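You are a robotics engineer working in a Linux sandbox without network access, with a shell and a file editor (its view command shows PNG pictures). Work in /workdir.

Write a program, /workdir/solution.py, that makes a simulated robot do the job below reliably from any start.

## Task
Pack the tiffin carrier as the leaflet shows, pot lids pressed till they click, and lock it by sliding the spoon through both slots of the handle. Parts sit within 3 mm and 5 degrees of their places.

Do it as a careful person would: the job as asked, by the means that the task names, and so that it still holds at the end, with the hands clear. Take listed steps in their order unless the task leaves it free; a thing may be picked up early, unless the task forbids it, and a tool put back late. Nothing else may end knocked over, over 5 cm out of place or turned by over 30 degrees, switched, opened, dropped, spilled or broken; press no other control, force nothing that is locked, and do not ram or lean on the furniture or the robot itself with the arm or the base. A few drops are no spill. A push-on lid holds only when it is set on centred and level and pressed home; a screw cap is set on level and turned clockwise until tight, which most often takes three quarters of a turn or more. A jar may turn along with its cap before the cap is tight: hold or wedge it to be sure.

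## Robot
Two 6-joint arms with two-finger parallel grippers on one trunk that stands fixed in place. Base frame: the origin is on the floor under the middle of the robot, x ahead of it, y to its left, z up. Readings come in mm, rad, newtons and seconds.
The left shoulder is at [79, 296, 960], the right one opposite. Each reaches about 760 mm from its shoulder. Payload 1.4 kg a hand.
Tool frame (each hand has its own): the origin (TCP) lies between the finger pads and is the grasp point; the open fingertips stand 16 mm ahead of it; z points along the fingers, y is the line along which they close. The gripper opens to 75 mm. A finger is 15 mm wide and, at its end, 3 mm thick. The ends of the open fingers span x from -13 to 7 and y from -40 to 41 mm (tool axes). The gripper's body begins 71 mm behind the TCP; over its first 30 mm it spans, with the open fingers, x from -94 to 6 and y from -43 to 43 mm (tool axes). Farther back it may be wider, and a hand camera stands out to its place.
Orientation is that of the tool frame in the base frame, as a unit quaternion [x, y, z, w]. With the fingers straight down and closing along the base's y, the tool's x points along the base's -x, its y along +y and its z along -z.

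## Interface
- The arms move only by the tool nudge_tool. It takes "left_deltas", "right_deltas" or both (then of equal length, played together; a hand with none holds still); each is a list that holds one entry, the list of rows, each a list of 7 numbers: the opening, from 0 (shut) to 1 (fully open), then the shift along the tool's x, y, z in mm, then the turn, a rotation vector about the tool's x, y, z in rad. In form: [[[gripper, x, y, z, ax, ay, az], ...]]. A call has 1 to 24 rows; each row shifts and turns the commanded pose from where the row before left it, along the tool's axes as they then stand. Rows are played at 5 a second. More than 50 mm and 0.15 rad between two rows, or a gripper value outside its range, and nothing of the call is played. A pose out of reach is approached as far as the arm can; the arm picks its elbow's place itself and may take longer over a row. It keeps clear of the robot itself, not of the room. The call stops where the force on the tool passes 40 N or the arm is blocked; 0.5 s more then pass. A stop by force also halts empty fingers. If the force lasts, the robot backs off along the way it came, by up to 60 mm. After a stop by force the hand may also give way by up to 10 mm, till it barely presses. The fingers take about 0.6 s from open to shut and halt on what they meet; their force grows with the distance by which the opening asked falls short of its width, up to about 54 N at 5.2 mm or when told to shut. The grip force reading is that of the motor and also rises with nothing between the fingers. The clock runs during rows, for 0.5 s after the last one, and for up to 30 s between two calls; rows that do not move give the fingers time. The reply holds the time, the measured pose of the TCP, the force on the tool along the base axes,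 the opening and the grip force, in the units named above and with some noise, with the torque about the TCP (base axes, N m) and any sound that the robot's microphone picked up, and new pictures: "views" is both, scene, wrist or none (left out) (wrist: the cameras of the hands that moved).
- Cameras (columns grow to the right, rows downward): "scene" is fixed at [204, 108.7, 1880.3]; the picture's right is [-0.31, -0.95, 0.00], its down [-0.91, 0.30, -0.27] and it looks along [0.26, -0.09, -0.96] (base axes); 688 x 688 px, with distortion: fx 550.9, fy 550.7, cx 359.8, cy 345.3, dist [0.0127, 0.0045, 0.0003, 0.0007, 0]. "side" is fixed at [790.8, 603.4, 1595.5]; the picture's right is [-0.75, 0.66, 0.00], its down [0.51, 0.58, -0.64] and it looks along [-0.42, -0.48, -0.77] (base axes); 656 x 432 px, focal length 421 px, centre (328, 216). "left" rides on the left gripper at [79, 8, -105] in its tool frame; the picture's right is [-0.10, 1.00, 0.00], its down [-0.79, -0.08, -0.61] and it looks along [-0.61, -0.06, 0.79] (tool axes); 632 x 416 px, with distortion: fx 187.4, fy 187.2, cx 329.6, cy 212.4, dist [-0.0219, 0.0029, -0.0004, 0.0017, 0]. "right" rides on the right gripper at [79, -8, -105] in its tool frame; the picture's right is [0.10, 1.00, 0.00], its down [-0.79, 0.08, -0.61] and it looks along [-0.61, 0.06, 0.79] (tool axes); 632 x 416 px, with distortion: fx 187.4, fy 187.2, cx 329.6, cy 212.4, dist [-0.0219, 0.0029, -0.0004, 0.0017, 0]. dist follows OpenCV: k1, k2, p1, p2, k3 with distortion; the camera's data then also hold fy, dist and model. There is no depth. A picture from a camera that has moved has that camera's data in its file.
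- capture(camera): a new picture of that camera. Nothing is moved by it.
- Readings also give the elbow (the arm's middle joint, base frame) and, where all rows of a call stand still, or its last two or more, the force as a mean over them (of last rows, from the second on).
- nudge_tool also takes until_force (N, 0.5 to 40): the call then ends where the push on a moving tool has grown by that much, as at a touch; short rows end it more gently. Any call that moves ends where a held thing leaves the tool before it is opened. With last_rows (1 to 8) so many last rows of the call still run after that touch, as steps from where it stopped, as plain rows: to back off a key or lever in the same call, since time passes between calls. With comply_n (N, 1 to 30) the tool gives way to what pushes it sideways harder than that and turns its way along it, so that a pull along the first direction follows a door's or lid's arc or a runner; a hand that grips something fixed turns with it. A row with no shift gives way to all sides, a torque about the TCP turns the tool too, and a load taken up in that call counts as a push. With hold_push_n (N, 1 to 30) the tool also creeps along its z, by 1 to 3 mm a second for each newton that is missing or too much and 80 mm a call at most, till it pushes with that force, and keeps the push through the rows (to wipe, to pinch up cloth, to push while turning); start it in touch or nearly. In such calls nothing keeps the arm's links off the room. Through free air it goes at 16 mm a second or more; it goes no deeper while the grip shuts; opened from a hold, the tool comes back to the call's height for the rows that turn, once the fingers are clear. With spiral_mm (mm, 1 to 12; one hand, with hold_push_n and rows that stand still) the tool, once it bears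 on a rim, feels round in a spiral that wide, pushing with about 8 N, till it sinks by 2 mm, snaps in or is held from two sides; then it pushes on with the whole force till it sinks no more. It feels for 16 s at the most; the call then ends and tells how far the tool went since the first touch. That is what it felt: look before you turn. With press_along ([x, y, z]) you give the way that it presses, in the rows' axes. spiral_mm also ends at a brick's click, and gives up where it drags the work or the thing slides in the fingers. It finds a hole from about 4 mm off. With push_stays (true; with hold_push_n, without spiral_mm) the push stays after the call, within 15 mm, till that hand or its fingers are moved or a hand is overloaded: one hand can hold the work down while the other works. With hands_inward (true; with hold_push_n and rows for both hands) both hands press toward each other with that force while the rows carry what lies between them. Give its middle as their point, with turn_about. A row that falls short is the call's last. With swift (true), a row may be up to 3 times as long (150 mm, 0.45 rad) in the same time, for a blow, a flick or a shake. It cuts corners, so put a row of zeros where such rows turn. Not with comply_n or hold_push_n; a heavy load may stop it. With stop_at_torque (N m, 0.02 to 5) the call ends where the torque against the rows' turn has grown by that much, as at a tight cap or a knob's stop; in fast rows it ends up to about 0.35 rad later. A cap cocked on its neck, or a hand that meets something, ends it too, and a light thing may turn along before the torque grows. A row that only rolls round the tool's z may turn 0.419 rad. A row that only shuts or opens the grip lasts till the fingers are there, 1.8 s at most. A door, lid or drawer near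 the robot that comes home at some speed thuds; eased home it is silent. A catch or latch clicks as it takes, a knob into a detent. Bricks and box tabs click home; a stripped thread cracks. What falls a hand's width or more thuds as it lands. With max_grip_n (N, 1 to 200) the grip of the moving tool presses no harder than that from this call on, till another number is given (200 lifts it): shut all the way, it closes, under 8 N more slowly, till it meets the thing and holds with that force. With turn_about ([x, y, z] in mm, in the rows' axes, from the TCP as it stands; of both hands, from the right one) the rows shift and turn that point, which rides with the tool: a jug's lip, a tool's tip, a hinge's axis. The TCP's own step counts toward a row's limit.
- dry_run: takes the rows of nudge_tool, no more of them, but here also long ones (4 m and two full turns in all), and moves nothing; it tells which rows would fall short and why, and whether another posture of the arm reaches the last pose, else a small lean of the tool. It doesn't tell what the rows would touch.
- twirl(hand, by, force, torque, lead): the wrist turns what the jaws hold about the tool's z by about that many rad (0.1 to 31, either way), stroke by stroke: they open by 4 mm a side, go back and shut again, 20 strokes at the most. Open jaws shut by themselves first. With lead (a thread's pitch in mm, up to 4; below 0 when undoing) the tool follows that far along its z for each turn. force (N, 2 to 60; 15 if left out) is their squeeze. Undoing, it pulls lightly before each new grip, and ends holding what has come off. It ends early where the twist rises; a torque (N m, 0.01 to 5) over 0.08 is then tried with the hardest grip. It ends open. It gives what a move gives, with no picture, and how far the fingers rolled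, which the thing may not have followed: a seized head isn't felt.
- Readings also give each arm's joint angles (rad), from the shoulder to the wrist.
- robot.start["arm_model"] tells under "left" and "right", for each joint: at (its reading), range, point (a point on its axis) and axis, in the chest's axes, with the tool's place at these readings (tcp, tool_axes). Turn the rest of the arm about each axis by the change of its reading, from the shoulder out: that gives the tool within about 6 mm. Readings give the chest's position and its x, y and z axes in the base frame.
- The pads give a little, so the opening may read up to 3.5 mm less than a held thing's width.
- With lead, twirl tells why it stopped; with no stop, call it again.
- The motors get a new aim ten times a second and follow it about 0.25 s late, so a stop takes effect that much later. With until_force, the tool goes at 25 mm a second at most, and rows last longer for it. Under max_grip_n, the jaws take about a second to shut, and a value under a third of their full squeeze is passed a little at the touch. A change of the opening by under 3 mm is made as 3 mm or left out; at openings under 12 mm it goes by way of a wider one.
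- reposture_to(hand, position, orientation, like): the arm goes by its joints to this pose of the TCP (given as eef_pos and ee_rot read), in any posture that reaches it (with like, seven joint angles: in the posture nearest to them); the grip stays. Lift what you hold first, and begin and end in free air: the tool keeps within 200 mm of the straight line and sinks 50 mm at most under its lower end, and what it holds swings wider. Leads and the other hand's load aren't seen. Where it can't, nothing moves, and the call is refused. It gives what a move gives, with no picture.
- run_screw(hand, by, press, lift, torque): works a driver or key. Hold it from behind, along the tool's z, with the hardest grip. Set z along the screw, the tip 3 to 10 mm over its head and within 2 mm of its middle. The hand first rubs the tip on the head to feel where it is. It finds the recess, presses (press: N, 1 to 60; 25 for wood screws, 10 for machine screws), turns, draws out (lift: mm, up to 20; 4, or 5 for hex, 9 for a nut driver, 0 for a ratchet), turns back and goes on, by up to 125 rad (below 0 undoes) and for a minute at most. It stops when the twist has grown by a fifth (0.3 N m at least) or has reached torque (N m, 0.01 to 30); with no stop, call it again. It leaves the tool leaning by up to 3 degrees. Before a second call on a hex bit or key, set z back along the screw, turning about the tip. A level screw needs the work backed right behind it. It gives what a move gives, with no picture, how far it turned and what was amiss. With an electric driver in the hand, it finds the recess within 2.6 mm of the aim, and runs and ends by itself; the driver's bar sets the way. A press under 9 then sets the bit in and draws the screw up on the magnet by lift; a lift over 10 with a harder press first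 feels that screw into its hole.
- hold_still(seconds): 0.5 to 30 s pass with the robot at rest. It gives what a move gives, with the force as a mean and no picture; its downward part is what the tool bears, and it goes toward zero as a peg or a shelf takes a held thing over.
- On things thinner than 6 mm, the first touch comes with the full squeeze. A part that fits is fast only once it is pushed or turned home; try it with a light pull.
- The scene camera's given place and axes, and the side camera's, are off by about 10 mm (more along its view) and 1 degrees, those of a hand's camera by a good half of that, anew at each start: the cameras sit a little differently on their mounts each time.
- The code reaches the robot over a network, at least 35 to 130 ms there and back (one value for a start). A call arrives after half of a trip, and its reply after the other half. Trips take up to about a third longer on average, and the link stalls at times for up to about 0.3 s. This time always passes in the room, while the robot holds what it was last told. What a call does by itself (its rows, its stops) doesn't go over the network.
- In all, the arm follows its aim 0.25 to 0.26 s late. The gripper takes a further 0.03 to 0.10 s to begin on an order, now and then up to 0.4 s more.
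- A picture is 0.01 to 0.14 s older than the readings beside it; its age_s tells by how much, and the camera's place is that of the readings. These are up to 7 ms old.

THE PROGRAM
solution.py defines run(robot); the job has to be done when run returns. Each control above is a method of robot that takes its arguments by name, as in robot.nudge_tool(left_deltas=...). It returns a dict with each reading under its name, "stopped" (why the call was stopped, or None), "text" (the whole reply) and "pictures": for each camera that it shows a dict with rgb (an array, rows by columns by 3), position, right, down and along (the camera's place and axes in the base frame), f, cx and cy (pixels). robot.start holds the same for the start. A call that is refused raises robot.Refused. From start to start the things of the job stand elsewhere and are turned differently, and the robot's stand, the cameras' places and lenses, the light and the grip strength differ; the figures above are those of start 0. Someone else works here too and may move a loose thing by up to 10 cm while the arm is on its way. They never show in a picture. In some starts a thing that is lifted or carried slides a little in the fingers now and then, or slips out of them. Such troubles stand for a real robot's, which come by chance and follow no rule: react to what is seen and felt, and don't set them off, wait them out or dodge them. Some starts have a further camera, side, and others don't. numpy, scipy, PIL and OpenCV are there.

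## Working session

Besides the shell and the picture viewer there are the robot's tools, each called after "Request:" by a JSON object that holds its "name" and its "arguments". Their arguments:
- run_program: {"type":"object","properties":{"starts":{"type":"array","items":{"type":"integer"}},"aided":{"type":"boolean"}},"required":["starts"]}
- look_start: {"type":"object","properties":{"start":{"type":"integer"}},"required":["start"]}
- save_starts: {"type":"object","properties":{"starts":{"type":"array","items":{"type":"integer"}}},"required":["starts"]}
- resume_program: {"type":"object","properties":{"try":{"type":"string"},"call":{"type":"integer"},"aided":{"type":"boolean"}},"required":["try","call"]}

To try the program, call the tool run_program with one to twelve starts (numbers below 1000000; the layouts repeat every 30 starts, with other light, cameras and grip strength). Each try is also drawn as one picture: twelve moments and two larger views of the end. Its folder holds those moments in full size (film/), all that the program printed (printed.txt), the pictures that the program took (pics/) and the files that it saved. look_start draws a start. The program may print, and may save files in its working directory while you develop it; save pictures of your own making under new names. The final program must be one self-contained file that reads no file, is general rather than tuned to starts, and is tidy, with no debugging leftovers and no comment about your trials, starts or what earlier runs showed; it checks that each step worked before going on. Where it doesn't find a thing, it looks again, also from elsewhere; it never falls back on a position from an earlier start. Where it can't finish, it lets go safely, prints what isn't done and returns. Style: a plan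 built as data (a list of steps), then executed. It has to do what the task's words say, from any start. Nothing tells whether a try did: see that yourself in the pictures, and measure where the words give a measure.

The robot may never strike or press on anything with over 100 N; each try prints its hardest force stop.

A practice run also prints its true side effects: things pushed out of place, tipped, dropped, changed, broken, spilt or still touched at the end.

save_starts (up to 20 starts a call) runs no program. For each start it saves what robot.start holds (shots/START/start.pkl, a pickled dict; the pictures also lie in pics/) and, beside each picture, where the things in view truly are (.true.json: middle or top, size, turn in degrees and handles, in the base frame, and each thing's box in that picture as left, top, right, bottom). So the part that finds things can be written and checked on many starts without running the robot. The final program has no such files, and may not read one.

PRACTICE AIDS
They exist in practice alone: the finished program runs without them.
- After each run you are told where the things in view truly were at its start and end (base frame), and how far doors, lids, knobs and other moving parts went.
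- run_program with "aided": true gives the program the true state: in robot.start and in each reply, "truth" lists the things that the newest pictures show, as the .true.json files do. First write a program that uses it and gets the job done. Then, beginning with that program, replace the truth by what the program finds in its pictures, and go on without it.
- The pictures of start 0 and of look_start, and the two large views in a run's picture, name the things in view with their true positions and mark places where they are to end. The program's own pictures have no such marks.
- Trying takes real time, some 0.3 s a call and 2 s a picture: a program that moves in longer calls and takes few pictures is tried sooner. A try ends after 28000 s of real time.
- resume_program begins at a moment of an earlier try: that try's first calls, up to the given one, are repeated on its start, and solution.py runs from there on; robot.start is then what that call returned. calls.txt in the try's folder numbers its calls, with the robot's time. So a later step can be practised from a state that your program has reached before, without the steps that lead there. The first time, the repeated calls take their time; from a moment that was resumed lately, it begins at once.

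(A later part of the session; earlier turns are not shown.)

```bash
cd /workdir && export OMP_NUM_THREADS=1; python3 lg.py 040_start193 20 22 | cut -c1-260
```

```text
STEP 20 carrier lid call 523
WAY carrier lid left cost 7.6 drop 0 from [560.1  87.5 759.2] pick h-5 p45 r0 put h-37 p46 r-0 grip [-6.6  0.  32.3]
c524 r20 [143.3 -504.6 1011.9] lag [-1.8 0.2 -2.8] 0.6 F [-2 2 -1] g25.3
c525 l14 [554.1 88.9 848.1] lag [-1.1 -0.4 -1.4] 0.3 F [-3 2 -0] g15.7
c526 l1 [553.6 89.1 847.2] lag [-0.6 -0.6 -0.5] 0.3 F [1 -1 -0] g44.6
LOOK 140 c527 l h[-0.1 1.1 -0.9] fg0.62  | carrier lid 505 s0.54 d[-0.1 1.8 0 0 0 0]
c528 l3 [553.8 89.8 820.8] lag [-1.1 0.2 -1.8] 0.2 F [0 -0 1] g44.6
c529 l3 [552.9 89.4 792.0] lag [-0.2 0.5 -2.0] 0.3 F [1 0 1] g44.6
c530 l2 [553.1 89.0 792.1] lag [-0.4 0.9 -2.1] 0.3 F [0 -0 1] g29.0
c531 l4 [551.7 89.5 842.4] lag [0.9 -0.1 2.9] 0.6 F [0 -1 -3] g29.0 T[591 82 820 y24 t1]
LOOK 141 c532 l h[0.2 1.3 0.4] fg0.58  | carrier lid 370 s0.46 d[-0.4 0.2 -0.6 0.2 -0.1 0]
c533 l14 [415.5 16.0 982.9] lag [0.9 -0.2 0.3] 0.1 F [-2 2 -2] g29.0 T[452 5 962 y-9 t1]
LOOK 142 c534 l h[0.2 0.1 -0.5] fg0.51  | carrier lid 367 s0.49 d[-0.1 -0.2 -0.1 -0.1 0.2 0]
c535 l5 [434.2 -46.0 961.0] lag [0.3 -0.2 0.3] 0.2 F [-2 2 -2] g29.0 T[472 -56 940 y-9 t1]
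LOOK 143 c536 l h[-0.2 0.5 -0.3] fg0.56  | carrier lid 367 s0.48 d[0.1 -0.1 0 0 0 0]
LOOK 144 c536 l h[-0.2 0.5 -0.3] fg0.56  | carrier lid 367 s0.48 d[0.1 -0.1 0 0 0 0]
c537 l1 [433.0 -46.7 959.9] lag [0.4 -0.6 1.2] 0.3 F [1 -1 0] g29.0 T[471 -57 938 y-9 t1]
c538 l3 [471.8 -59.3 960.7] lag [-0.1 0.1 0.9] 0.3 F [-4 3 -2] g29.0 T[509 -71 940 y-8 t1]
c539 l3 [509.2 -70.8 961.1] lag [0.4 0.1 1.3] 0.5 F [-4 4 -2] g29.0 T[546 -83 941 y-8 t1]
LOOK 145 c540 l h[-1.0 -0.5 -0.3] fg0.53  | carrier lid 367 s0.47 d[0 0 0 0.1 0 0] | frame 560 s0.37 d[-0.4 -1.1 -0.1 0 0 0.1]
c541 l2 [511.1 -71.3 947.0] lag [-0.6 1.3 1.6] 0.3 F [3 -2 1] g29.0 T[548 -83 925 y-8 t1]
c542 l1 [510.6 -70.5 947.5] lag [-0.7 1.4 1.5] 0.3 F [3 -2 0] g29.0 T[548 -82 926 y-8 t1]
c543 l1 [510 -70.6 947.7] lag [0 1.4 1.3] 0.1 F [2 -2 0] g39.8
c544 l3 [510.7 -69.9 979.8] lag [-1.1 0.8 -0.8] 0.2 F [-4 3 -2] g39.8
LOOK 146 c545 l h[-0.4 -0.1 -0.3] fg0.53  | carrier lid 486 s0.45 d[-0.8 0.1 -0.9 0 0.2 0]
MISFIT carrier lid [0.7 0.3 0] [-0.3 -0.1 -0.9 -0.2 0.3 -20.2]
FRAME [515.3 -76.5 758.7 -0.2 0.1 163.1] | roll [33.5 -1.0 108.3 -1.0 1.0 -179.5] T[516 -73 878 y73 t1] | carrier lid [-0.2 -1.5 154.3 0.6 -1.1 160] T[547 -82 925 y-9 t1]
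TRUE carrier lid [-2.2 0.4 83.0] yaw -82 tilt 1 basetilt 1 est [-0.3 -0.1 -0.9 -0.2 0.3 -20.2] goal [0 0 50]
STEP 21 handle call 545
WAY handle left cost 2.7 drop 0 from [429.1 251.7 758.8] pick h-88 p0 r60 put h-107 p0 r60 grip [ 5.2 -2.  73.3]
c546 l13 [376.8 252.5 860] lag [-1.0 1.8 -0.5] 0.2 F [-1 1 1] g39.8
c547 l1 [375.9 253.2 859.4] lag [-0.1 1.1 0.1] 0.2 F [0 -0 -1] g29.0
LOOK 147 c548 l h[-0.1 0.6 -0.1] fg0.59  | handle 441 s0.43 d[-0.4 -1.2 0 0 0 -0.2]
c549 l2 [398.7 254.8 846.6] lag [0.1 0.2 -0.7] 0.3 F [-1 0 2] g29.0
c550 l3 [424.5 255.3 832.0] lag [-0.6 0 -0.4] 0.3 F [1 -1 -2] g29.0
c551 l2 [424.7 254.9 832.0] lag [-0.8 0.4 -0.4] 0.3 F [0 0 1] g17.0
c552 l4 [423.5 255.4 884.1] lag [0.6 -0.3 2.5] 0.4 F [-0 -1 -3] g17.0 T[461 248 850 y-89 t1]
LOOK 148 c553 l h[-0.1 -0.1 0] fg0.65  | handle 386 s0.40 d[0.1 -1.9 -0.2 -0.4 -0.1 0.6]
c554 l15 [511.3 -74.1 1060.8] lag [-0.7 0 2.1] 0.5 F [-4 5 -2] g17.0 T[547 -83 1028 y-108 t0]
LOOK 149 c555 l h[-0.2 0.2 -0.5] fg0.45  | handle 380 s0.36 d[-0.6 1.7 0.2 2.0 0.3 -1.6]
c556 l1 [510 -75.8 1061.6] lag [-0.4 0.5 1.6] 0.2 F [-2 4 -2] g17.0 T[546 -83 1029 y-105 t2]
c557 l2 [509.8 -74.6 1045.2] lag [-0.3 -0.1 2.9] 0.7 F [1 -2 -1] g17.0 T[546 -82 1011 y-105 t2]
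LOOK 150 c558 l h[0.1 -0.4 0.3] fg0.45  | handle 378 s0.37 d[-0.3 -0.1 0.2 -0.2 0.3 0.4]
c559 l2 [510.7 -75.4 1030.6] lag [-1.1 0 1.1] 0.2 F [2 -2 0] g17.0 T[546 -84 997 y-106 t2]
c560 l1 [510 -75.9 1030.5] lag [-1.0 0.6 0.3] 0.4 F [2 -2 0] g17.0 T[546 -84 997 y-106 t2]
c561 l1 [509.8 -76.8 1031.2] lag [-0.9 2.0 -1.2] 0.3 F [2 -1 0] g17.0 T[546 -84 998 y-106 t2]
c562 l1 [510.4 -76.1 1029.9] lag [-1.4 2.3 -1.2] 0.6 F [3 -3 1] g17.0 T[546 -84 997 y-106 t2]
LOOK 151 c563 l h[-0.1 -0.2 -0.2] fg0.45  | handle 382 s0.37 d[-0.1 0.1 0 0.1 0 -0.1]
c564 l3 [510.8 -75.7 1006.0] lag [-2.1 2.8 -5.7] 1.0 F [1 -2 0] g17.0 T[547 -84 974 y-106 t2]
c565 l1 [510.8 -76.0 1002.7] lag [-2.9 3.7 -5.6] 1.4 F [0 -1 2] g17.0 T[547 -84 970 y-106 t2]
c566 l1 [510.2 -76.5 1002.6] lag [-2.9 4.9 -6.5] 1.6 F [1 0 2] g17.0 T[547 -84 970 y-106 t2]
c567 l1 [510.2 -76.2 1002.3] lag [-3.2 5.7 -7.0] 2.1 F [0 -2 3] g17.0 T[547 -84 970 y-106 t1]
c568 l1 [508.2 -71.7 998.3] lag [-1.3 1.3 -2.6] 0.4 F [-1 2 0] g27.8
c569 l3 [482.4 -58.7 1007.9] lag [-1.5 1.1 -0.4] 0.3 F [3 -1 1] g27.8
c570 l1 [483.1 -60.7 1011.3] lag [-0.9 0 0.3] 0.3 F [0 2 -1] g27.8
LOOK 152 c571 l h[0.3 -0.1 0.1] fg0.43
LOOK 153 c571 l h[0.3 -0.1 0.1] fg0.43  | handle 434 s0.44 d[2.1 -1.9 -1.4 0 2.2 -0.8]
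MISFIT handle [0.9 2.7 0.9] [-0.8 0.2 -0.5 -4.1 0.7 179.0]
FRAME [514.9 -77.5 758.8 -0.2 0.1 163.0] | carrier lid [-0.1 -1.6 154.6 0.5 -1.0 159.8] T[547 -82 925 y-8 t1] | handle [0.8 -0.2 169.0 0.5 2.6 -0.9] T[544 -82 969 y-107 t6]
TRUE handle [-5.1 -0.5 127.0] yaw 0 tilt 6 basetilt 1 est [-0.8 0.2 -0.5 -4.1 0.7 179.0] goal [0 0 169.5]
STEP 22 spoon call 571
WAY spoon right cost 2.5 drop 0 from [ 342.5 -116.   775.2] pick h90 p25 r-0 put h73 p25 r-0 grip [ -0.  -92.5   7.1]
c572 l22 [140.1 504.8 1008.8] lag [0.1 0.2 -0.4] 0.4 F [0 -1 -0] g27.8
c573 r20 [341.3 -209.7 837.3] lag [0 1.0 -1.0] 0.5 F [-3 -0 0] g25.3
c574 r1 [341.5 -209.8 837.3] lag [-0.2 1.2 -1.0] 0.5 F [-1 -0 0] g46.2
LOOK 154 c575 r h[0.6 -0.1 -0.6] fg0.28  | spoon 284 s0.61 d[-0.2 0.3 0 0 0 0]
c576 r2 [341.9 -210.2 811.2] lag [-0.6 1.4 -2.4] 0.5 F [0 -1 1] g46.2
c577 r3 [342.4 -209.2 782.0] lag [-0.3 2.1 -1.9] 0.5 F [-0 -1 1] g46.2
c578 r2 [341.7 -209.0 781.6] lag [0.4 1.9 -1.5] 0.5 F [0 0 1] g32.3
c579 r4 [341.7 -208.0 835.3] lag [-0.4 0.8 -0.6] 0.5 F [-1 -1 -1] g32.3 T[375 -122 828 y-90 t0]
LOOK 155 c580 r h[0.7 -0.2 -0.1] fg0.27  | spoon 179 s0.30 d[0.5 0.1 0.2 -0.1 0 -0.2]
LOOK 156 c580 r h[0.7 -0.2 -0.1] fg0.27  | spoon 180 s0.31 d[0.6 0.9 0 -0.2 0.7 0]
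c581 r8 [383.4 -289.4 891.5] lag [-1.2 0.4 -1.5] 0.7 F [-3 0 -1] g32.2 T[429 -203 885 y-99 t0]
c582 r8 [424.7 -371.8 947.6] lag [-2.3 -0.3 -2.3] 0.8 F [-3 2 -1] g32.2 T[484 -289 941 y-107 t0]
LOOK 157 c583 r h[-0.3 -0.1 -0.1] fg0.35  | spoon 179 s0.56 d[0.2 0.1 0.3 0.4 0.4 -0.2]
c584 r2 [428.2 -357.7 945.4] lag [-1.2 0 -0.5] 0.7 F [4 -1 0] g32.2 T[487 -276 938 y-107 t0]
c585 r1 [428.7 -357.4 947.1] lag [-1.2 -0.1 -1.1] 0.5 F [3 -1 -0] g32.2 T[487 -276 939 y-107 t0]
LOOK 158 c586 r h[0.3 0 0] fg0.34  | spoon 178 s0.55 d[0 0.2 -0.3 -0.1 0.3 0]
c587 r1 [432.4 -348.0 947.0] lag [-0.8 -0.2 -1.0] 0.5 F [2 -1 0] g32.2 T[491 -266 940 y-107 t1]
LOOK 159 c588 r h[0.1 0 -0.1] fg0.32  | spoon 178 s0.57 d[0 0.1 -0.2 -0.1 0.3 -0.1]
c589 r2 [437.4 -335.0 948.5] lag [-0.8 -0.5 -2.3] 0.5 F [-2 -0 -1] g32.2 T[495 -253 941 y-107 t1]
c590 r1 [437.7 -335.3 948.2] lag [-1.1 -0.5 -2.9] 0.7 F [0 0 -0] g32.2 T[495 -253 941 y-107 t1]
LOOK 160 c591 r h[0.1 0 0] fg0.35  | spoon 170 s0.56 d[-0.1 0.1 -0.4 -0.2 0.2 0]
c592 r3 [445.6 -306.7 946.7] lag [-0.5 -0.4 -1.5] 0.6 F [-3 0 -0] g32.2 T[503 -225 940 y-107 t1]
c593 r3 [454.1 -278.3 946.6] lag [-0.2 -0.2 -1.1] 0.7 F [-1 -0 -1] g32.2 T[512 -197 940 y-106 t1]
LOOK 161 c594 r h[0.2 -0.2 -0.3] fg0.35  | spoon 152 s0.53 d[0.1 0.1 0.1 0 0.1 -0.1]
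c595 r2 [461.3 -254.8 946.5] lag [-0.3 0 -0.8] 0.7 F [-2 0 -0] g32.2 T[519 -172 940 y-106 t1]
c596 r2 [468.0 -230.3 947.2] lag [0 -0.4 -0.9] 0.8 F [-5 -0 -2] g32.2 T[526 -148 940 y-106 t1]
LOOK 162 c597 r h[0.1 0.2 0.1] fg0.35  | spoon 128 s0.45 d[0.1 -0.1 -0.1 -0.1 -0.1 -0.1]
c598 r2 [471.5 -217.3 946.4] lag [0.4 0.3 -0.1] 0.5 F [-3 1 -2] g32.2 T[531 -136 940 y-107 t1]
c599 r1 [472.5 -216.4 947.7] lag [-0.2 -0.2 -0.8] 0.6 F [-2 -0 -1] g32.2 T[532 -135 941 y-107 t1]
LOOK 163 c600 r h[0.1 0 0.1] fg0.34  | spoon 120 s0.38 d[0 -0.2 -0.7 -0.5 -0.2 0] | frame 257 s0.29 d[0.5 -1.0 0 0 0 -0.2]
c601 r2 [476.6 -200.4 946.8] lag [-0.5 0.3 -0.3] 0.7 F [-5 -1 -2] g32.2 T[536 -119 941 y-107 t1]
LOOK 164 c602 r h[0 0 0] fg0.35  | spoon 110 s0.31 d[-0.2 0.1 -0.1 0 -0.1 0]
c603 r2 [481.8 -181.6 947.3] lag [0 0.4 -0.5] 0.9 F [0 0 0] g32.2 T[541 -101 942 y-107 t1]
c604 r1 [482.8 -181.3 946.2] lag [-1.0 0.1 0.6] 0.7 F [2 0 -0] g44.2
c605 r3 [484.5 -180.6 976.8] lag [-2.3 -0.2 -1.2] 0.8 F [-4 -0 -1] g44.2
LOOK 165 c606 r h[0.1 0 0.1] fg0.30  | spoon 176 s0.30 d[0.8 0 -0.6 0.5 -0.3 0.1]
MISFIT spoon [0.6 0.5 0.4] [0.1 -0.4 -0.6 0.4 -0.3 0.4]
FRAME [514.1 -75.9 758.8 0 0.2 163.0] | handle [-1.1 -0.4 170.1 0.2 5.4 0.1] T[544 -82 969 y-107 t6] | spoon [-0.1 16.7 181.0 -0.5 -0.6 -179.6] T[542 -101 939 y-107 t3]
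TRUE spoon [-1.4 -19.3 97.0] yaw 0 tilt 3 basetilt 1 est [0.1 -0.4 -0.6 0.4 -0.3 0.4] goal [0 -16.3 181.6]
c607 r18 [142.7 -502.7 1011.0] lag [-2.8 -2.0 -3.0] 0.8 F [-1 2 -2] g44.2
DONE call 607
END 607 2484 213 {'nud': [454, 1827.7], 'cap': [153, 250.20000000000005]} 860.7 1798343874.204635
```

```bash
cd /workdir && cat src/s2_parts.py | head -170; ls runs/040_start193 runs/040_start193/film
```

```text
# ---------------------------------------------------------------- the parts
# Each part's origin is the middle of its underside; y runs from strap to strap.

HALF_TURNS, ANY_TURN = headings(180), headings(10)
ROUND = dict(turns=headings(5), shown=(1, 1, 1, 1, 1, 0))
ALONG_Y = turn(X, -90)
TIN_RADIUS, TIN_BORE, TIN_HEIGHT, TIN_FLOOR, TIN_PITCH = 66.0, 62.9, 56.0, 3.4, 50.0
FRAME_FLOOR, STRAP_INSIDE, STRAP_OUTSIDE, STRAP_TOP = 3.7, 67.8, 70.6, 210.7
TIN_BAND = ring(TIN_RADIUS, 23, 24)
SEATS = [turn(Z, angle) @ shift(34.0, 0, TIN_FLOOR) for angle in (0, 120, 240)]


def frame_shape():
    shape = Shape(60, headings(4, 180), HALF_TURNS)
    shape.circle(shift(z=6.5), 65.2)
    shape.circle(shift(z=6.5), 62.7)
    shape.tube(0, TIN_BORE, 0, FRAME_FLOOR)
    shape.tube(TIN_BORE, 65.2, 0, 6.5)
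    for side in HALF_TURNS:
        for y in STRAP_INSIDE, STRAP_OUTSIDE:
            half = np.array([[13, y, 10], [13, y, 199], [8, y, STRAP_TOP]])
            shape.path(carry(side, np.r_[half, half[::-1] * [-1, 1, 1]]))
            shape.rectangle(side @ shift(0, y, 183.1) @ ALONG_Y, 7, 3.3)
        shape.box((-13, STRAP_INSIDE, 0), (13, STRAP_OUTSIDE, 200), side)
        shape.box((-9, STRAP_INSIDE, 200), (9, STRAP_OUTSIDE, STRAP_TOP), side)
    shape.paint("steel", np.r_[ring(8, FRAME_FLOOR), ring(52, FRAME_FLOOR)], ring(76, 4))
    return shape


def tin_shape(colour):
    shape = Shape(60, headings(6, 180), STILL if colour == "red" else HALF_TURNS, slack=0.5)
    for radius, z in (TIN_RADIUS, TIN_HEIGHT), (TIN_BORE, TIN_HEIGHT), (TIN_RADIUS, 34.3), (TIN_RADIUS, 12.3):
        shape.circle(shift(z=z), radius)
    shape.plain = len(shape.points)
    shape.rod((0, 0, 12), (0, 0, 54), TIN_RADIUS)
    shape.tube(TIN_BORE, TIN_RADIUS, 6, TIN_HEIGHT)
    shape.tube(0, 61, 0, TIN_FLOOR)
    shape.tube(58, 62, TIN_FLOOR, 7)
    for side in HALF_TURNS:
        for x, y, z in (17.4, 75.8, 50), (15, 73.3, 50), (17.4, 75.8, 40.2):
            shape.path(carry(side, [(-x, 65, z), (-x, y, z), (x, y, z), (x, 65, z)]), spacing=1.8)
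        shape.box((-17.5, 73.2, 40), (17.5, 76, 50), side)
        shape.box((-17.5, 65, 40), (-15, 76, 50), side)
        shape.box((15, 65, 40), (17.5, 76, 50), side)
    if colour == "red":
        for seat in SEATS:
            shape.circle(seat @ shift(z=4.4), 22.2)
    if colour == "yellow":
        for x in -51, -17, 17, 51:
            shape.box((x - 1.2, -28, TIN_FLOOR), (x + 1.2, 28, 10))
    shape.paint("steel", ring(64.5, TIN_HEIGHT), ring(73, TIN_HEIGHT))
    return shape


def pot_shape():
    shape = Shape(18, slack=0.2, **ROUND)
    shape.circle(shift(z=35), 19.7)
    shape.circle(shift(z=35), 18)
    shape.rod((0, 0, 3), (0, 0, 34), 19.8)
    shape.tube(18.2, 20, 0, 35)
    shape.tube(0, 18.2, 0, 29.4)
    shape.paint("chutney", ring(9, 29.5), ring(27, 29.5))
    return shape


def pot_lid_shape():
    shape = Shape(20, slack=0.15, **ROUND)
    shape.circle(shift(z=11.5), 22.4)
    shape.circle(shift(z=0.1), 22.7)
    shape.tube(0, 22.7, 0, 11)
    shape.paint("blue", ring(15, 11), ring(30, 8))
    return shape


def divider_shape():
    shape = Shape(30, headings(5, 90), headings(90), slack=0.2)
    for angle in 45, -45:
        blade = turn(Z, angle)
        shape.rectangle(blade @ shift(z=36), 59.5, 1.2)
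        shape.box((-60, -1.3, 0), (60, 1.3, 36), blade)
        for x in -59.5, 59.5:
            shape.path(carry(blade, [(x, 0, 1), (x, 0, 35)]))
    return shape


def laddoo_shape(colour):
    shape = Shape(16, turns=ANY_TURN, shown=(1, 1, 1, 0, 0, 0), slack=0.3)
    shape.globes.append((17.1 * Z, 18.75))
    shape.tube(0, 0.3, 17.3, 17.3, padding=18.3)
    shape.paint(colour, ring(10, 32.5), ring(26, 17.1))
    return shape


def roll_shape(width=1.0):
    """A roll, squashed to a part of its width."""
    shape = Shape(9, headings(10, 180), HALF_TURNS, shown=(1, 1, 1, 1, 0, 1), slack=0.15)
    shape.rod((0, -32, 10.3), (0, 32, 10.3), 10.35)
    for side, (y, radius) in product((-1, 1), ((34.3, 10.25), (36.6, 5.45))):
        shape.circle(shift(0, side * y, 10.3) @ ALONG_Y, radius)
    shape.tube(0, 10.3 * width - 1, -32.8, 32.8, shift(z=10.3) @ ALONG_Y, padding=1)
    shape.paint("white", [(0, y, 20.8) for y in range(-28, 29, 7)], ring(1, 10.3) * [19, 50, 1])
    shape.scale[0], shape.gripped = width, roll_shape(0.92) if width == 1 else shape
    return shape


def lid_shape():
    shape = Shape(50, np.r_[STILL, headings(30) @ shift(z=21) @ turn(X, 21)], **ROUND)
    shape.circle(shift(z=8.3), TIN_RADIUS)
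    shape.plain = len(shape.points)
    shape.circle(shift(z=24), 14.2)
    shape.tube(0, TIN_RADIUS, 5.5, 8)
    shape.tube(0, 61, 0, 5.5)
    shape.tube(0, 30, 8, 12.5)
    shape.tube(0, 14.2, 8, 24)
    shape.paint("steel", ring(45, 8), ring(76, 8))
    return shape


def handle_shape():
    shape = Shape(15, headings(6, 180), HALF_TURNS)
    shape.rod((0, -37, 70.3), (0, 37, 70.3), 8.85)
    shape.tube(0, 8.5, -38, 38, shift(z=70.3) @ ALONG_Y)
    for side in HALF_TURNS:
        shape.circle(side @ shift(0, 38, 70.3) @ ALONG_Y, 8.85)
        shape.rectangle(side @ shift(0, 69.3, 42.8), 17.3, 5.6)
        shape.rectangle(side @ shift(0, 74.8, 13.7) @ ALONG_Y, 8.1, 4.2)
        for x, y in product((-17.3, 17.3), (63.7, 74.9)):
            shape.path(carry(side, [(x, y, 1), (x, y, 42)]))
        shape.box((-17.3, 63.7, 0), (17.3, 74.9, 42.8), side)
        shape.box((-2.5, 38, 68), (2.5, 66, 73), side)
        shape.box((-2.5, 64, 43), (2.5, 71, 70), side)
    shape.paint("black", [(0, y, 78.8) for y in range(-32, 33, 8)], ring(1, 70.3) * [19, 58, 1])
    return shape


def spoon_shape(rest):
    """Its origin lies under the middle of the shank, with the bowl toward -y."""
    shape = Shape(10, headings(3) @ rest)
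    half = np.array([[5, -61, 2.5], [5, 101.5, 2.5], [0.5, 113.5, 2.5]])
    shape.path(np.r_[half, half[::-1] * [-1, 1, 1]])
    shape.circle(shift(0, -88.2, 4), 25.5, stretch=17 / 25.5)
    shape.box((-5.1, -64, 0), (5.1, 104, 2.5))
    shape.box((-2, 104, 0), (2, 113, 2.5))
    for y in -80, -96:
        shape.tube(0, 16, -4, 3.5, shift(y=y))
    shape.paint("steel", [(0, y, 3.6) for y in range(-100, 100, 8)], ring(1, 2.5) * [25, 130, 1])
    return shape


def leaflet_shape():
    shape = Shape(0, headings(2, 60))
    sheet = shift(z=5) @ turn(Y, -60) @ shift(150.5)
    shape.rectangle(sheet, 150.5, 210.5, spacing=7)
    shape.box((-150.5, -210.5, -3), (150.5, 210.5, 0), sheet)
    shape.paint("white", carry(sheet, list(product((-147, -140), range(-200, 201, 50), [0]))))
    return shape


# ---------------------------------------------------------------- the gripper, in its tool frame

# Cuts through a finger: z, x of its back edge, its thickness. Its front edge is straight.
FINGER = np.array([[16, -3, 2.8], [14, -5, 3.1], [8, -11.7, 4.2], [0, -19.8, 5.5], [-10, -28.1, 7.2],
                   [-22, -38, 12], [-34, -51, 17], [-44, -68, 21], [-52, -94, 24.1], [-63, -94, 24.1]])
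FINGER_FRONT = 7.0
PALM = np.array(list(product((-94, 8), (-46, 46), (-62, -88))), float)
MOTOR = np.array(list(product((-70, -15), (-29, 29), (-88, -130))), float)
CAMERA_BALLS = np.array([(x, 0, -120, 7) for x in range(-10, 81, 10)] + [(90, 0, -113, 27)], float)
EXTREMITIES = np.r_[CAMERA_BALLS[-1:], [(-84, -35, -75, 14), (-84, 35, -75, 14), (0, 0, 0, 25)]]


runs/040_start193:
L001.pkl
L002.pkl
L003.pkl
L004.pkl
L005.pkl
L006.pkl
L007.pkl
L008.pkl
L009.pkl
L010.pkl
L011.pkl
L012.pkl
L013.pkl
L014.pkl
L015.pkl
L016.pkl
L017.pkl
L018.pkl
L019.pkl
L020.pkl
L021.pkl
L022.pkl
L023.pkl
L024.pkl
L025.pkl
L026.pkl
L027.pkl
L028.pkl
L029.pkl
L030.pkl
L031.pkl
L032.pkl
L033.pkl
L034.pkl
L035.pkl
L036.pkl
L037.pkl
L038.pkl
L039.pkl
L040.pkl
L041.pkl
L042.pkl
L043.pkl
L044.pkl
L045.pkl
L046.pkl
L047.pkl
L048.pkl
L049.pkl
L050.pkl
L051.pkl
L052.pkl
L053.pkl
L054.pkl
L055.pkl
L056.pkl
L057.pkl
L058.pkl
L059.pkl
L060.pkl
L061.pkl
L062.pkl
L063.pkl
L064.pkl
L065.pkl
L066.pkl
L067.pkl
L068.pkl
L069.pkl
L070.pkl
L071.pkl
L072.pkl
L073.pkl
L074.pkl
L075.pkl
L076.pkl
L077.pkl
L078.pkl
L079.pkl
L080.pkl
L081.pkl
L082.pkl
L083.pkl
L084.pkl
L085.pkl
L086.pkl
L087.pkl
L088.pkl
L089.pkl
L090.pkl
L091.pkl
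L092.pkl
L093.pkl
L094.pkl
L095.pkl
L096.pkl
L097.pkl
L098.pkl
L099.pkl
L100.pkl
L101.pkl
L102.pkl
L103.pkl
L104.pkl
L105.pkl
L106.pkl
L107.pkl
L108.pkl
L109.pkl
L110.pkl
L111.pkl
L112.pkl
L113.pkl
L114.pkl
L115.pkl
L116.pkl
L117.pkl
L118.pkl
L119.pkl
L120.pkl
L121.pkl
L122.pkl
L123.pkl
L124.pkl
L125.pkl
L126.pkl
L127.pkl
L128.pkl
L129.pkl
L130.pkl
L131.pkl
L132.pkl
L133.pkl
L134.pkl
L135.pkl
L136.pkl
L137.pkl
L138.pkl
L139.pkl
L140.pkl
L141.pkl
L142.pkl
L143.pkl
L144.pkl
L145.pkl
L146.pkl
L147.pkl
L148.pkl
L149.pkl
L150.pkl
L151.pkl
L152.pkl
L153.pkl
L154.pkl
L155.pkl
L156.pkl
L157.pkl
L158.pkl
L159.pkl
L160.pkl
L161.pkl
L162.pkl
L163.pkl
L164.pkl
L165.pkl
P001.pkl
P002.pkl
P003.pkl
P004.pkl
P005.pkl
P006.pkl
P007.pkl
P008.pkl
P009.pkl
P010.pkl
P011.pkl
P012.pkl
P013.pkl
P014.pkl
P015.pkl
P016.pkl
P017.pkl
P018.pkl
P019.pkl
P020.pkl
P021.pkl
P022.pkl
P023.pkl
P024.pkl
P025.pkl
P026.pkl
P027.pkl
P028.pkl
P029.pkl
P030.pkl
P031.pkl
P032.pkl
P033.pkl
P034.pkl
P035.pkl
P036.pkl
P037.pkl
P038.pkl
P039.pkl
P040.pkl
P041.pkl
P042.pkl
P043.pkl
P044.pkl
P045.pkl
P046.pkl
P047.pkl
P048.pkl
P049.pkl
P050.pkl
P051.pkl
P052.pkl
P053.pkl
P054.pkl
P055.pkl
P056.pkl
P057.pkl
P058.pkl
P059.pkl
P060.pkl
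P061.pkl
P062.pkl
P063.pkl
P064.pkl
P065.pkl
P066.pkl
P067.pkl
P068.pkl
P069.pkl
P070.pkl
P071.pkl
P072.pkl
P073.pkl
P074.pkl
P075.pkl
P076.pkl
P077.pkl
P078.pkl
P079.pkl
P080.pkl
P081.pkl
P082.pkl
P083.pkl
P084.pkl
P085.pkl
P086.pkl
P087.pkl
P088.pkl
P089.pkl
P090.pkl
P091.pkl
P092.pkl
P093.pkl
P094.pkl
P095.pkl
P096.pkl
P097.pkl
P098.pkl
P099.pkl
P100.pkl
P101.pkl
P102.pkl
P103.pkl
P104.pkl
P105.pkl
P106.pkl
P107.pkl
P108.pkl
P109.pkl
P110.pkl
P111.pkl
P112.pkl
P113.pkl
P114.pkl
P115.pkl
P116.pkl
P117.pkl
P118.pkl
P119.pkl
P120.pkl
P121.pkl
P122.pkl
P123.pkl
P124.pkl
P125.pkl
P126.pkl
P127.pkl
P128.pkl
P129.pkl
P130.pkl
P131.pkl
P132.pkl
P133.pkl
P134.pkl
P135.pkl
P136.pkl
P137.pkl
P138.pkl
P139.pkl
P140.pkl
P141.pkl
P142.pkl
P143.pkl
P144.pkl
P145.pkl
P146.pkl
P147.pkl
P148.pkl
P149.pkl
P150.pkl
P151.pkl
P152.pkl
P153.pkl
P154.pkl
P155.pkl
P156.pkl
P157.pkl
P158.pkl
P159.pkl
P160.pkl
P161.pkl
P162.pkl
P163.pkl
P164.pkl
P165.pkl
S00.bin
S01.bin
S02.bin
S03.bin
S04.bin
S05.bin
S06.bin
S07.bin
S08.bin
S09.bin
S10.bin
S11.bin
S12.bin
S13.bin
S14.bin
S15.bin
S16.bin
S17.bin
S18.bin
S19.bin
S20.bin
S21.bin
S22.bin
S23.bin
calls.txt
film
film.png
log.txt
pics
printed.txt
solution.py

runs/040_start193/film:
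00_0s.png
01_24s.png
02_85s.png
03_122s.png
04_178s.png
05_223s.png
06_278s.png
07_346s.png
08_428s.png
09_586s.png
10_726s.png
11_861s.png
```

```bash
cd /workdir && for f in runs/0[23][0-9]_start*/log.txt runs/040_start*/log.txt; do a=$(grep -h "^TRUE handle" $f | tail -1 | cut -c1-90); b=$(grep -h "^WAY handle" $f | tail -1| cut -c1-130 | sed 's/from \[[^]]*\]//'); c=$(grep -h "^FRAME.*spoon" $f | tail -1 | sed 's/.*| handle//' | cut -c1-70); [ -n "$a" ] && echo "$(dirname $f | cut -c6-) $a | $b | $c"; done | tail -70
```

```text
(no output)
```

```bash
cd /workdir && cat lg.py; for d in runs/0[23][0-9]_start* runs/040_start*; do f=$d/log.txt; [ -f $f ] || continue; a=$(grep -a "TRUE handle" $f | tail -1 | cut -c1-60); b=$(grep -a "WAY handle" $f | tail -1| cut -c1-130 | sed 's/from \[[^]]*\]//'| cut -c1-80); c=$(grep -a "FRAME.*spoon" $f | tail -1 | sed 's/.*| handle//' | cut -c1-70); [ -n "$a" ] && echo "$(basename $d) $a | $b | $c"; done | tail -70
```

```text
# lg.py run step_from step_to [filter]: compact log view
import sys,re
run,a,b=sys.argv[1],int(sys.argv[2]),int(sys.argv[3]); lo,hi=(int(x) for x in sys.argv[4].split('-')) if len(sys.argv)>4 else (0,9999)
on=False; c=0; name=''
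for l in open(f'runs/{run}/log.txt'):
    l=l.rstrip()
    m=re.match(r'STEP (\d+) (.*) call',l)
    if m: on=a<=int(m.group(1))<=b; name=m.group(2); l=l.split(' real')[0]
    if not on or re.match(r'(left|right|chest|time_s|stopped|heard)',l): continue
    m=re.match(r'\s+c(\d+) ',l)
    if m:
        c=int(m.group(1)); l=re.sub(r' t[\d.]+ r[\d.]+','',l); l=re.sub(r"\{'max_grip_n.*",'',l); l=re.sub(r"\{'the (\w+) (\w+) leant on something, up to (\d+) N': ''",r'LEANT \2 \3',l); l=re.sub(r'/\d+','',l)
    if not lo<=c<=hi and not l.startswith(('STEP','!!',' WAY')): continue
    if l.startswith('   creep') and 'SHORT' not in l: continue
    if l.startswith('  LOOK'):
        p=l.split(' | '); l=re.sub(r' hand\[([^ ]+ [^ ]+ [^ ]+) [^\]]*\]',r' h[\1]',p[0]); 
        for q in p[1:]:
            d=[float(x) for x in q[q.index('d[')+2:-1].split()]
            if q.startswith(name) and (max(map(abs,d))>0.05) or max(map(abs,d))>0.9: l+=' | '+re.sub(r' c-?[\d.]+','',q)
    print(l.strip().replace('-0.0','0').replace('0.0','0'))
024_start0   TRUE handle [-1.0 -0.2 126.0] yaw 2 tilt 0 basetilt 1 est  |  WAY handle left cost 2.2 drop 0  pick h-89 p-0 r45 put h-100 p0 r45 grip [ 4.2  |  [-0.4 -0.4 170.8 0.2 -0.5 -179.9] T[501 80 968 y-100 t0] | spoon [0.6
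024_start13   TRUE handle [-0.5 -2.2 126.0] yaw 1 tilt 0 basetilt 1 est  |  WAY handle right cost 2.2 drop 0  pick h91 p-0 r-60 put h78 p-0 r-60 grip [-5.2 |  [-0.1 0.8 170.3 0.1 0.1 179.4] T[554 -80 968 y-102 t0] | spoon [0.6 1
024_start22   TRUE handle [0.0 -1.0 126.0] yaw 0 tilt 0 basetilt 1 est [ |  WAY handle left cost 2.2 drop 0  pick h-90 p0 r45 put h-90 p-0 r45 grip [ 4.2 - |  [0.4 -1.1 169.7 -0.2 0.3 179.9] T[484 50 968 y-90 t0] | spoon [-0.7 -
024_start9   TRUE handle [0.5 -0.9 126.0] yaw 1 tilt 0 basetilt 1 est [ |  WAY handle left cost 2.2 drop 0  pick h-90 p-0 r60 put h-118 p0 r60 grip [ 5.2  |  [-0.4 0.6 169.8 0.2 -0.3 -179.9] T[553 13 968 y-119 t0] | spoon [-0.9
026_start31   TRUE handle [-0.6 -1.3 127.0] yaw -1 tilt 0 basetilt 0 est |  WAY handle left cost 2.2 drop 0  pick h-91 p0 r60 put h-111 p0 r60 grip [ 5.2 - |  [-0.2 -0.4 170.2 0.1 0.0 -0.2] T[558 -46 968 y-111 t0] | spoon [1.0 1
026_start35   TRUE handle [-1.8 -1.3 126.0] yaw 0 tilt 0 basetilt 1 est  |  WAY handle right cost 2.2 drop 0  pick h90 p0 r-60 put h81 p-0 r-60 grip [-5.2  |  [-0.6 -0.3 171.6 0.2 -0.1 -0.3] T[500 -41 968 y-100 t0] | spoon [0.6 
026_start37   TRUE handle [-2.0 -0.4 126.0] yaw -1 tilt 0 basetilt 1 est |  WAY handle left cost 2.2 drop 0  pick h-90 p-0 r60 put h-102 p0 r60 grip [ 5.2  |  [-0.5 0.4 169.9 0.1 -0.0 179.7] T[499 54 968 y-102 t0] | spoon [1.3 -
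026_start43   TRUE handle [-3.0 -0.5 125.0] yaw -1 tilt 0 basetilt 2 est |  WAY handle right cost 2.2 drop 0  pick h90 p0 r-60 put h80 p-0 r-60 grip [-5.2  | 
026_start52   TRUE handle [-1.0 0.0 126.0] yaw 1 tilt 0 basetilt 1 est [ |  WAY handle left cost 2.2 drop 0  pick h-89 p0 r45 put h-89 p0 r45 grip [ 4.2 -2 |  [-0.3 0.0 169.9 -0.1 -0.2 -179.6] T[486 49 968 y-89 t0] | spoon [-0.6
028_start32   TRUE handle [-1.0 -1.0 126.0] yaw 1 tilt 0 basetilt 1 est  |  WAY handle right cost 2.2 drop 0  pick h90 p-0 r-45 put h90 p-0 r-45 grip [-4.2 |  [0.3 -0.4 170.5 0.3 -0.4 0.7] T[485 -43 968 y-89 t0] | spoon [-0.2 -1
028_start33   TRUE handle [-1.2 0.7 126.0] yaw -1 tilt 0 basetilt 1 est  |  WAY handle left cost 2.3 drop 0  pick h-90 p-0 r60 put h-103 p1 r60 grip [ 5.2  |  [-0.1 0.4 170.7 -0.4 -0.7 179.8] T[548 31 968 y-104 t0] | spoon [0.3 
028_start34   TRUE handle [-2.4 -2.1 126.0] yaw 0 tilt 0 basetilt 1 est  |  WAY handle right cost 2.9 drop 0  pick h90 p30 r-45 put h67 p30 r-45 grip [-3.  |  [0.1 1.0 171.0 0.1 -0.1 179.7] T[496 -97 968 y-112 t0] | spoon [-0.3 
028_start46   TRUE handle [-0.9 -0.4 126.0] yaw 0 tilt 0 basetilt 1 est  |  WAY handle left cost 3.2 drop 0  pick h-90 p30 r30 put h-111 p30 r30 grip [ 2.1 |  [-0.4 -0.3 170.7 0.0 -0.0 -0.1] T[496 -40 968 y-111 t0] | spoon [-0.7
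029_start55   TRUE handle [0.0 0.0 126.0] yaw 1 tilt 0 basetilt 1 est [1 |  WAY handle left cost 2.4 drop 0  pick h-89 p0 r60 put h-105 p0 r60 grip [ 5.2 - |  [-0.4 0.4 170.6 0.1 0.0 -0.4] T[547 -47 968 y-105 t0] | spoon [0.3 17
029_start63   TRUE handle [-2.0 -0.4 126.0] yaw 0 tilt 0 basetilt 1 est  |  WAY handle left cost 2.3 drop 0  pick h-90 p0 r60 put h-102 p0 r60 grip [ 5.2 - |  [-1.3 0.5 170.5 -0.3 0.3 179.8] T[549 32 968 y-102 t0] | spoon [-0.0 
029_start65   TRUE handle [0.4 -2.0 126.0] yaw 0 tilt 0 basetilt 1 est [ |  WAY handle left cost 2.9 drop 0  pick h-90 p30 r45 put h-102 p30 r45 grip [ 3.  |  [-0.9 -0.2 170.4 -0.4 -0.2 0.1] T[504 -41 968 y-102 t0] | spoon [-0.7
029_start68   TRUE handle [2.2 -0.0 126.0] yaw 1 tilt 0 basetilt 1 est [ |  WAY handle left cost 6.2 drop 0  pick h-92 p20 r60 put h-63 p21 r59 grip [ 4.3  | 
029_start73   TRUE handle [-1.0 -0.3 126.0] yaw 1 tilt 0 basetilt 1 est  |  WAY handle left cost 2.5 drop 0  pick h-89 p0 r60 put h-106 p-0 r60 grip [ 5.2  |  [0.3 0.6 170.7 0.1 -0.0 -0.2] T[549 -75 968 y-105 t0] | spoon [0.5 17
029_start78   TRUE handle [-0.5 -1.3 126.0] yaw 0 tilt 0 basetilt 1 est  |  WAY handle left cost 2.5 drop 0  pick h90 p-0 r-30 put h67 p-0 r-30 grip [-3.   |  [-0.1 0.7 170.8 -0.2 0.0 -179.9] T[448 -35 968 y-113 t0] | spoon [1.0
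029_start82   TRUE handle [2.0 2.0 127.0] yaw -1 tilt 0 basetilt 0 est [ |  WAY handle left cost 2.2 drop 0  pick h-90 p0 r45 put h-91 p0 r45 grip [ 4.2 -2 |  [0.7 0.5 171.0 0.3 0.1 -180.0] T[484 52 968 y-92 t0] | spoon [-1.0 -1
029_start89   TRUE handle [-4.7 1.8 127.0] yaw 0 tilt 6 basetilt 1 est [ |  WAY handle left cost 2.3 drop 0  pick h90 p0 r-45 put h75 p-0 r-45 grip [-4.2 - |  [-0.9 -0.8 171.3 -8.8 0.1 -179.6] T[543 4 969 y-106 t5] | spoon [-1.1
030_start103   TRUE handle [-0.9 -0.4 126.0] yaw 1 tilt 0 basetilt 1 est  |  WAY handle left cost 2.6 drop 0  pick h-91 p0 r60 put h-112 p0 r60 grip [ 5.2 - |  [0.4 0.1 170.2 -0.1 0.4 -0.1] T[550 -90 968 y-112 t0] | spoon [-0.7 1
030_start63   TRUE handle [-5.1 -0.4 127.0] yaw 0 tilt 6 basetilt 1 est  |  WAY handle left cost 2.3 drop 0  pick h88 p-0 r-45 put h75 p-0 r-45 grip [-4.2  |  [0.9 -0.3 170.9 -0.0 -5.7 0.0] T[549 32 968 y-106 t0] | spoon [0.9 -1
030_start90   TRUE handle [0.4 2.2 126.0] yaw 1 tilt 0 basetilt 1 est [1 |  WAY handle left cost 2.2 drop 0  pick h89 p0 r-30 put h75 p-0 r-30 grip [-3.  - |  [0.5 0.1 170.6 0.0 -0.1 -0.3] T[505 70 968 y75 t0] | spoon [0.6 -15.1
030_start92   TRUE handle [-2.1 -0.7 126.0] yaw 0 tilt 0 basetilt 1 est  |  WAY handle right cost 2.2 drop 0  pick h90 p-0 r-45 put h98 p-0 r-45 grip [-4.2 | 
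030_start93   TRUE handle [-1.7 -1.5 126.0] yaw -1 tilt 0 basetilt 1 est |  WAY handle left cost 2.3 drop 0  pick h91 p-0 r-45 put h75 p-0 r-45 grip [-4.2  |  [-0.3 -0.6 170.0 -0.1 0.2 -0.8] T[550 27 968 y-105 t0] | spoon [-0.5 
030_start95   TRUE handle [-1.0 -0.3 126.0] yaw -2 tilt 0 basetilt 1 est |  WAY handle right cost 2.3 drop 0  pick h90 p-0 r-60 put h72 p-0 r-60 grip [-5.2 |  [0.8 -0.1 170.4 -0.2 0.1 179.8] T[508 -76 968 y-108 t0] | spoon [0.0 
030_start98   TRUE handle [0.0 0.0 126.0] yaw 0 tilt 0 basetilt 1 est [1 |  WAY handle left cost 2.3 drop 0  pick h-90 p0 r45 put h-106 p0 r45 grip [ 4.2 - |  [0.8 -1.4 170.6 0.4 -0.1 -179.8] T[502 27 968 y-106 t0] | spoon [0.4 
034_start120   TRUE handle [1.0 0.2 126.0] yaw 0 tilt 0 basetilt 1 est [0 |  WAY handle left cost 2.2 drop 0  pick h90 p-0 r-30 put h75 p-0 r-30 grip [-3.   | 
034_start121   TRUE handle [-3.5 0.7 127.0] yaw 1 tilt 6 basetilt 1 est [ |  WAY handle left cost 2.3 drop 0  pick h-90 p0 r60 put h-112 p0 r60 grip [ 5.2 - |  [0.7 0.4 170.9 0.0 4.5 -1.4] T[550 -57 968 y-113 t0] | spoon [-1.2 16
034_start122   TRUE handle [-1.0 -1.0 126.0] yaw 0 tilt 0 basetilt 1 est  |  WAY handle right cost 2.2 drop 0  pick h90 p-0 r-45 put h90 p-0 r-45 grip [-4.2 |  [-0.0 -0.9 170.9 -0.0 -0.3 0.2] T[485 -49 968 y-90 t0] | spoon [1.3 -
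034_start123   TRUE handle [-1.2 0.7 126.0] yaw 0 tilt 0 basetilt 1 est [ |  WAY handle left cost 2.3 drop 0  pick h92 p-0 r-45 put h74 p-0 r-45 grip [-4.2  |  [-0.9 0.8 170.0 -0.0 0.1 -0.2] T[549 26 968 y-106 t0] | spoon [0.1 -1
034_start133   TRUE handle [-0.9 -0.4 126.0] yaw 0 tilt 0 basetilt 1 est  |  WAY handle left cost 2.4 drop 0  pick h-90 p-0 r60 put h-112 p0 r60 grip [ 5.2  |  [0.3 -0.1 170.2 0.0 0.3 -0.3] T[549 -81 968 y-111 t0] | spoon [1.2 16
034_start142   TRUE handle [-0.8 -1.2 126.0] yaw 0 tilt 0 basetilt 1 est  |  WAY handle left cost 2.2 drop 0  pick h-90 p0 r45 put h-103 p0 r45 grip [ 4.2 - |  [-0.3 -0.2 170.8 -0.2 0.5 -179.4] T[450 30 968 y-103 t0] | spoon [-0.
034_start145   TRUE handle [-1.7 -1.5 126.0] yaw -1 tilt 0 basetilt 1 est |  WAY handle left cost 2.5 drop 0  pick h-89 p-0 r60 put h-105 p0 r60 grip [ 5.2  |  [0.2 0.8 170.3 0.1 0.2 -0.1] T[550 -64 968 y-106 t0] | spoon [-0.0 16
037_start150   TRUE handle [1.0 0.3 126.0] yaw 0 tilt 0 basetilt 1 est [1 |  WAY handle left cost 2.2 drop 0  pick h90 p0 r-45 put h72 p-0 r-45 grip [-4.2 - |  [0.9 0.6 170.0 0.3 -0.0 -0.5] T[508 69 968 y72 t0] | spoon [-0.2 -14.
037_start151   TRUE handle [-1.6 -1.5 126.0] yaw 0 tilt 0 basetilt 1 est  |  WAY handle left cost 2.3 drop 0  pick h-90 p-0 r60 put h-107 p-0 r60 grip [ 5.2 |  [-0.1 0.7 170.3 0.4 0.0 0.3] T[548 -61 968 y-106 t0] | spoon [0.4 16.
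037_start153   TRUE handle [0.0 0.0 126.0] yaw 0 tilt 0 basetilt 1 est [0 |  WAY handle left cost 2.3 drop 0  pick h-90 p-0 r60 put h-104 p0 r60 grip [ 5.2  |  [0.0 0.6 170.6 -0.0 0.3 179.9] T[552 27 968 y-105 t0] | spoon [-0.0 -
037_start154   TRUE handle [-1.0 -0.3 126.0] yaw 1 tilt 0 basetilt 1 est  |  WAY handle right cost 2.7 drop 0  pick h88 p30 r-60 put h75 p30 r-60 grip [-3.6 |  [0.1 1.0 170.2 -0.3 0.3 -180.0] T[498 -96 968 y-104 t0] | spoon [-0.1
037_start159   TRUE handle [-1.7 -1.5 126.0] yaw 0 tilt 0 basetilt 1 est  |  WAY handle left cost 2.4 drop 0  pick h90 p-0 r-45 put h76 p-0 r-45 grip [-4.2  |  [0.5 0.9 170.0 -0.2 -0.1 179.4] T[549 -13 968 y-105 t0] | spoon [-0.3
037_start160   TRUE handle [-4.4 0.8 127.0] yaw 0 tilt 6 basetilt 1 est [ |  WAY handle left cost 2.3 drop 0  pick h89 p-0 r-45 put h74 p-0 r-45 grip [-4.2  |  [0.1 1.1 170.9 0.3 -5.2 0.6] T[550 28 969 y-106 t6] | spoon [-0.6 -15
037_start163   TRUE handle [-2.2 0.3 126.0] yaw 0 tilt 0 basetilt 1 est [ |  WAY handle left cost 2.4 drop 0  pick h-90 p0 r60 put h-108 p0 r60 grip [ 5.2 - |  [0.9 0.1 169.9 -0.2 0.2 -0.0] T[538 -87 968 y-108 t0] | spoon [0.1 17
040_start180   TRUE handle [-0.3 1.0 126.0] yaw 0 tilt 0 basetilt 1 est [ |  WAY handle left cost 2.2 drop 0  pick h90 p0 r-30 put h75 p-0 r-30 grip [-3.  - |  [-0.7 -0.6 169.9 0.1 0.2 -0.1] T[499 78 968 y74 t0] | spoon [-0.1 -16
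040_start181   TRUE handle [0.9 0.4 126.0] yaw 1 tilt 0 basetilt 1 est [0 |  WAY handle left cost 2.3 drop 0  pick h-91 p0 r60 put h-117 p-0 r60 grip [ 5.2  |  [0.0 0.2 170.4 0.3 0.2 0.8] T[553 -66 968 y-113 t0] | spoon [0.4 16.1
040_start183   TRUE handle [0.2 -1.0 126.0] yaw 0 tilt 0 basetilt 1 est [ |  WAY handle left cost 2.3 drop 0  pick h-90 p0 r60 put h-104 p0 r60 grip [ 5.2 - |  [-0.2 -0.9 171.2 0.1 -0.1 -179.8] T[543 25 968 y-103 t0] | spoon [-1.
040_start187   TRUE handle [0.0 -0.0 126.0] yaw 1 tilt 0 basetilt 1 est [ |  WAY handle left cost 2.2 drop 0  pick h-91 p0 r45 put h-106 p0 r45 grip [ 4.2 - |  [-0.8 0.4 170.2 0.2 0.5 -179.8] T[506 18 968 y-105 t0] | spoon [-0.3 
040_start189   TRUE handle [1.2 -0.7 126.0] yaw 0 tilt 0 basetilt 1 est [ |  WAY handle left cost 2.4 drop 0  pick h90 p-0 r-45 put h74 p-0 r-45 grip [-4.2  |  [0.1 -0.7 170.9 0.2 -0.1 -1.0] T[549 -22 968 y-107 t0] | spoon [0.1 -
040_start190   TRUE handle [-0.7 -1.2 126.0] yaw -1 tilt 0 basetilt 1 est |  WAY handle left cost 2.3 drop 0  pick h90 p-0 r-45 put h74 p-0 r-45 grip [-4.2  |  [-0.6 0.4 170.2 0.1 0.2 -0.5] T[550 27 968 y-106 t0] | spoon [-0.6 -1
040_start193   TRUE handle [-5.1 -0.5 127.0] yaw 0 tilt 6 basetilt 1 est  |  WAY handle left cost 2.7 drop 0  pick h-88 p0 r60 put h-107 p0 r60 grip [ 5.2 - |  [-1.1 -0.4 170.1 0.2 5.4 0.1] T[544 -82 969 y-107 t6] | spoon [-0.1 1
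```

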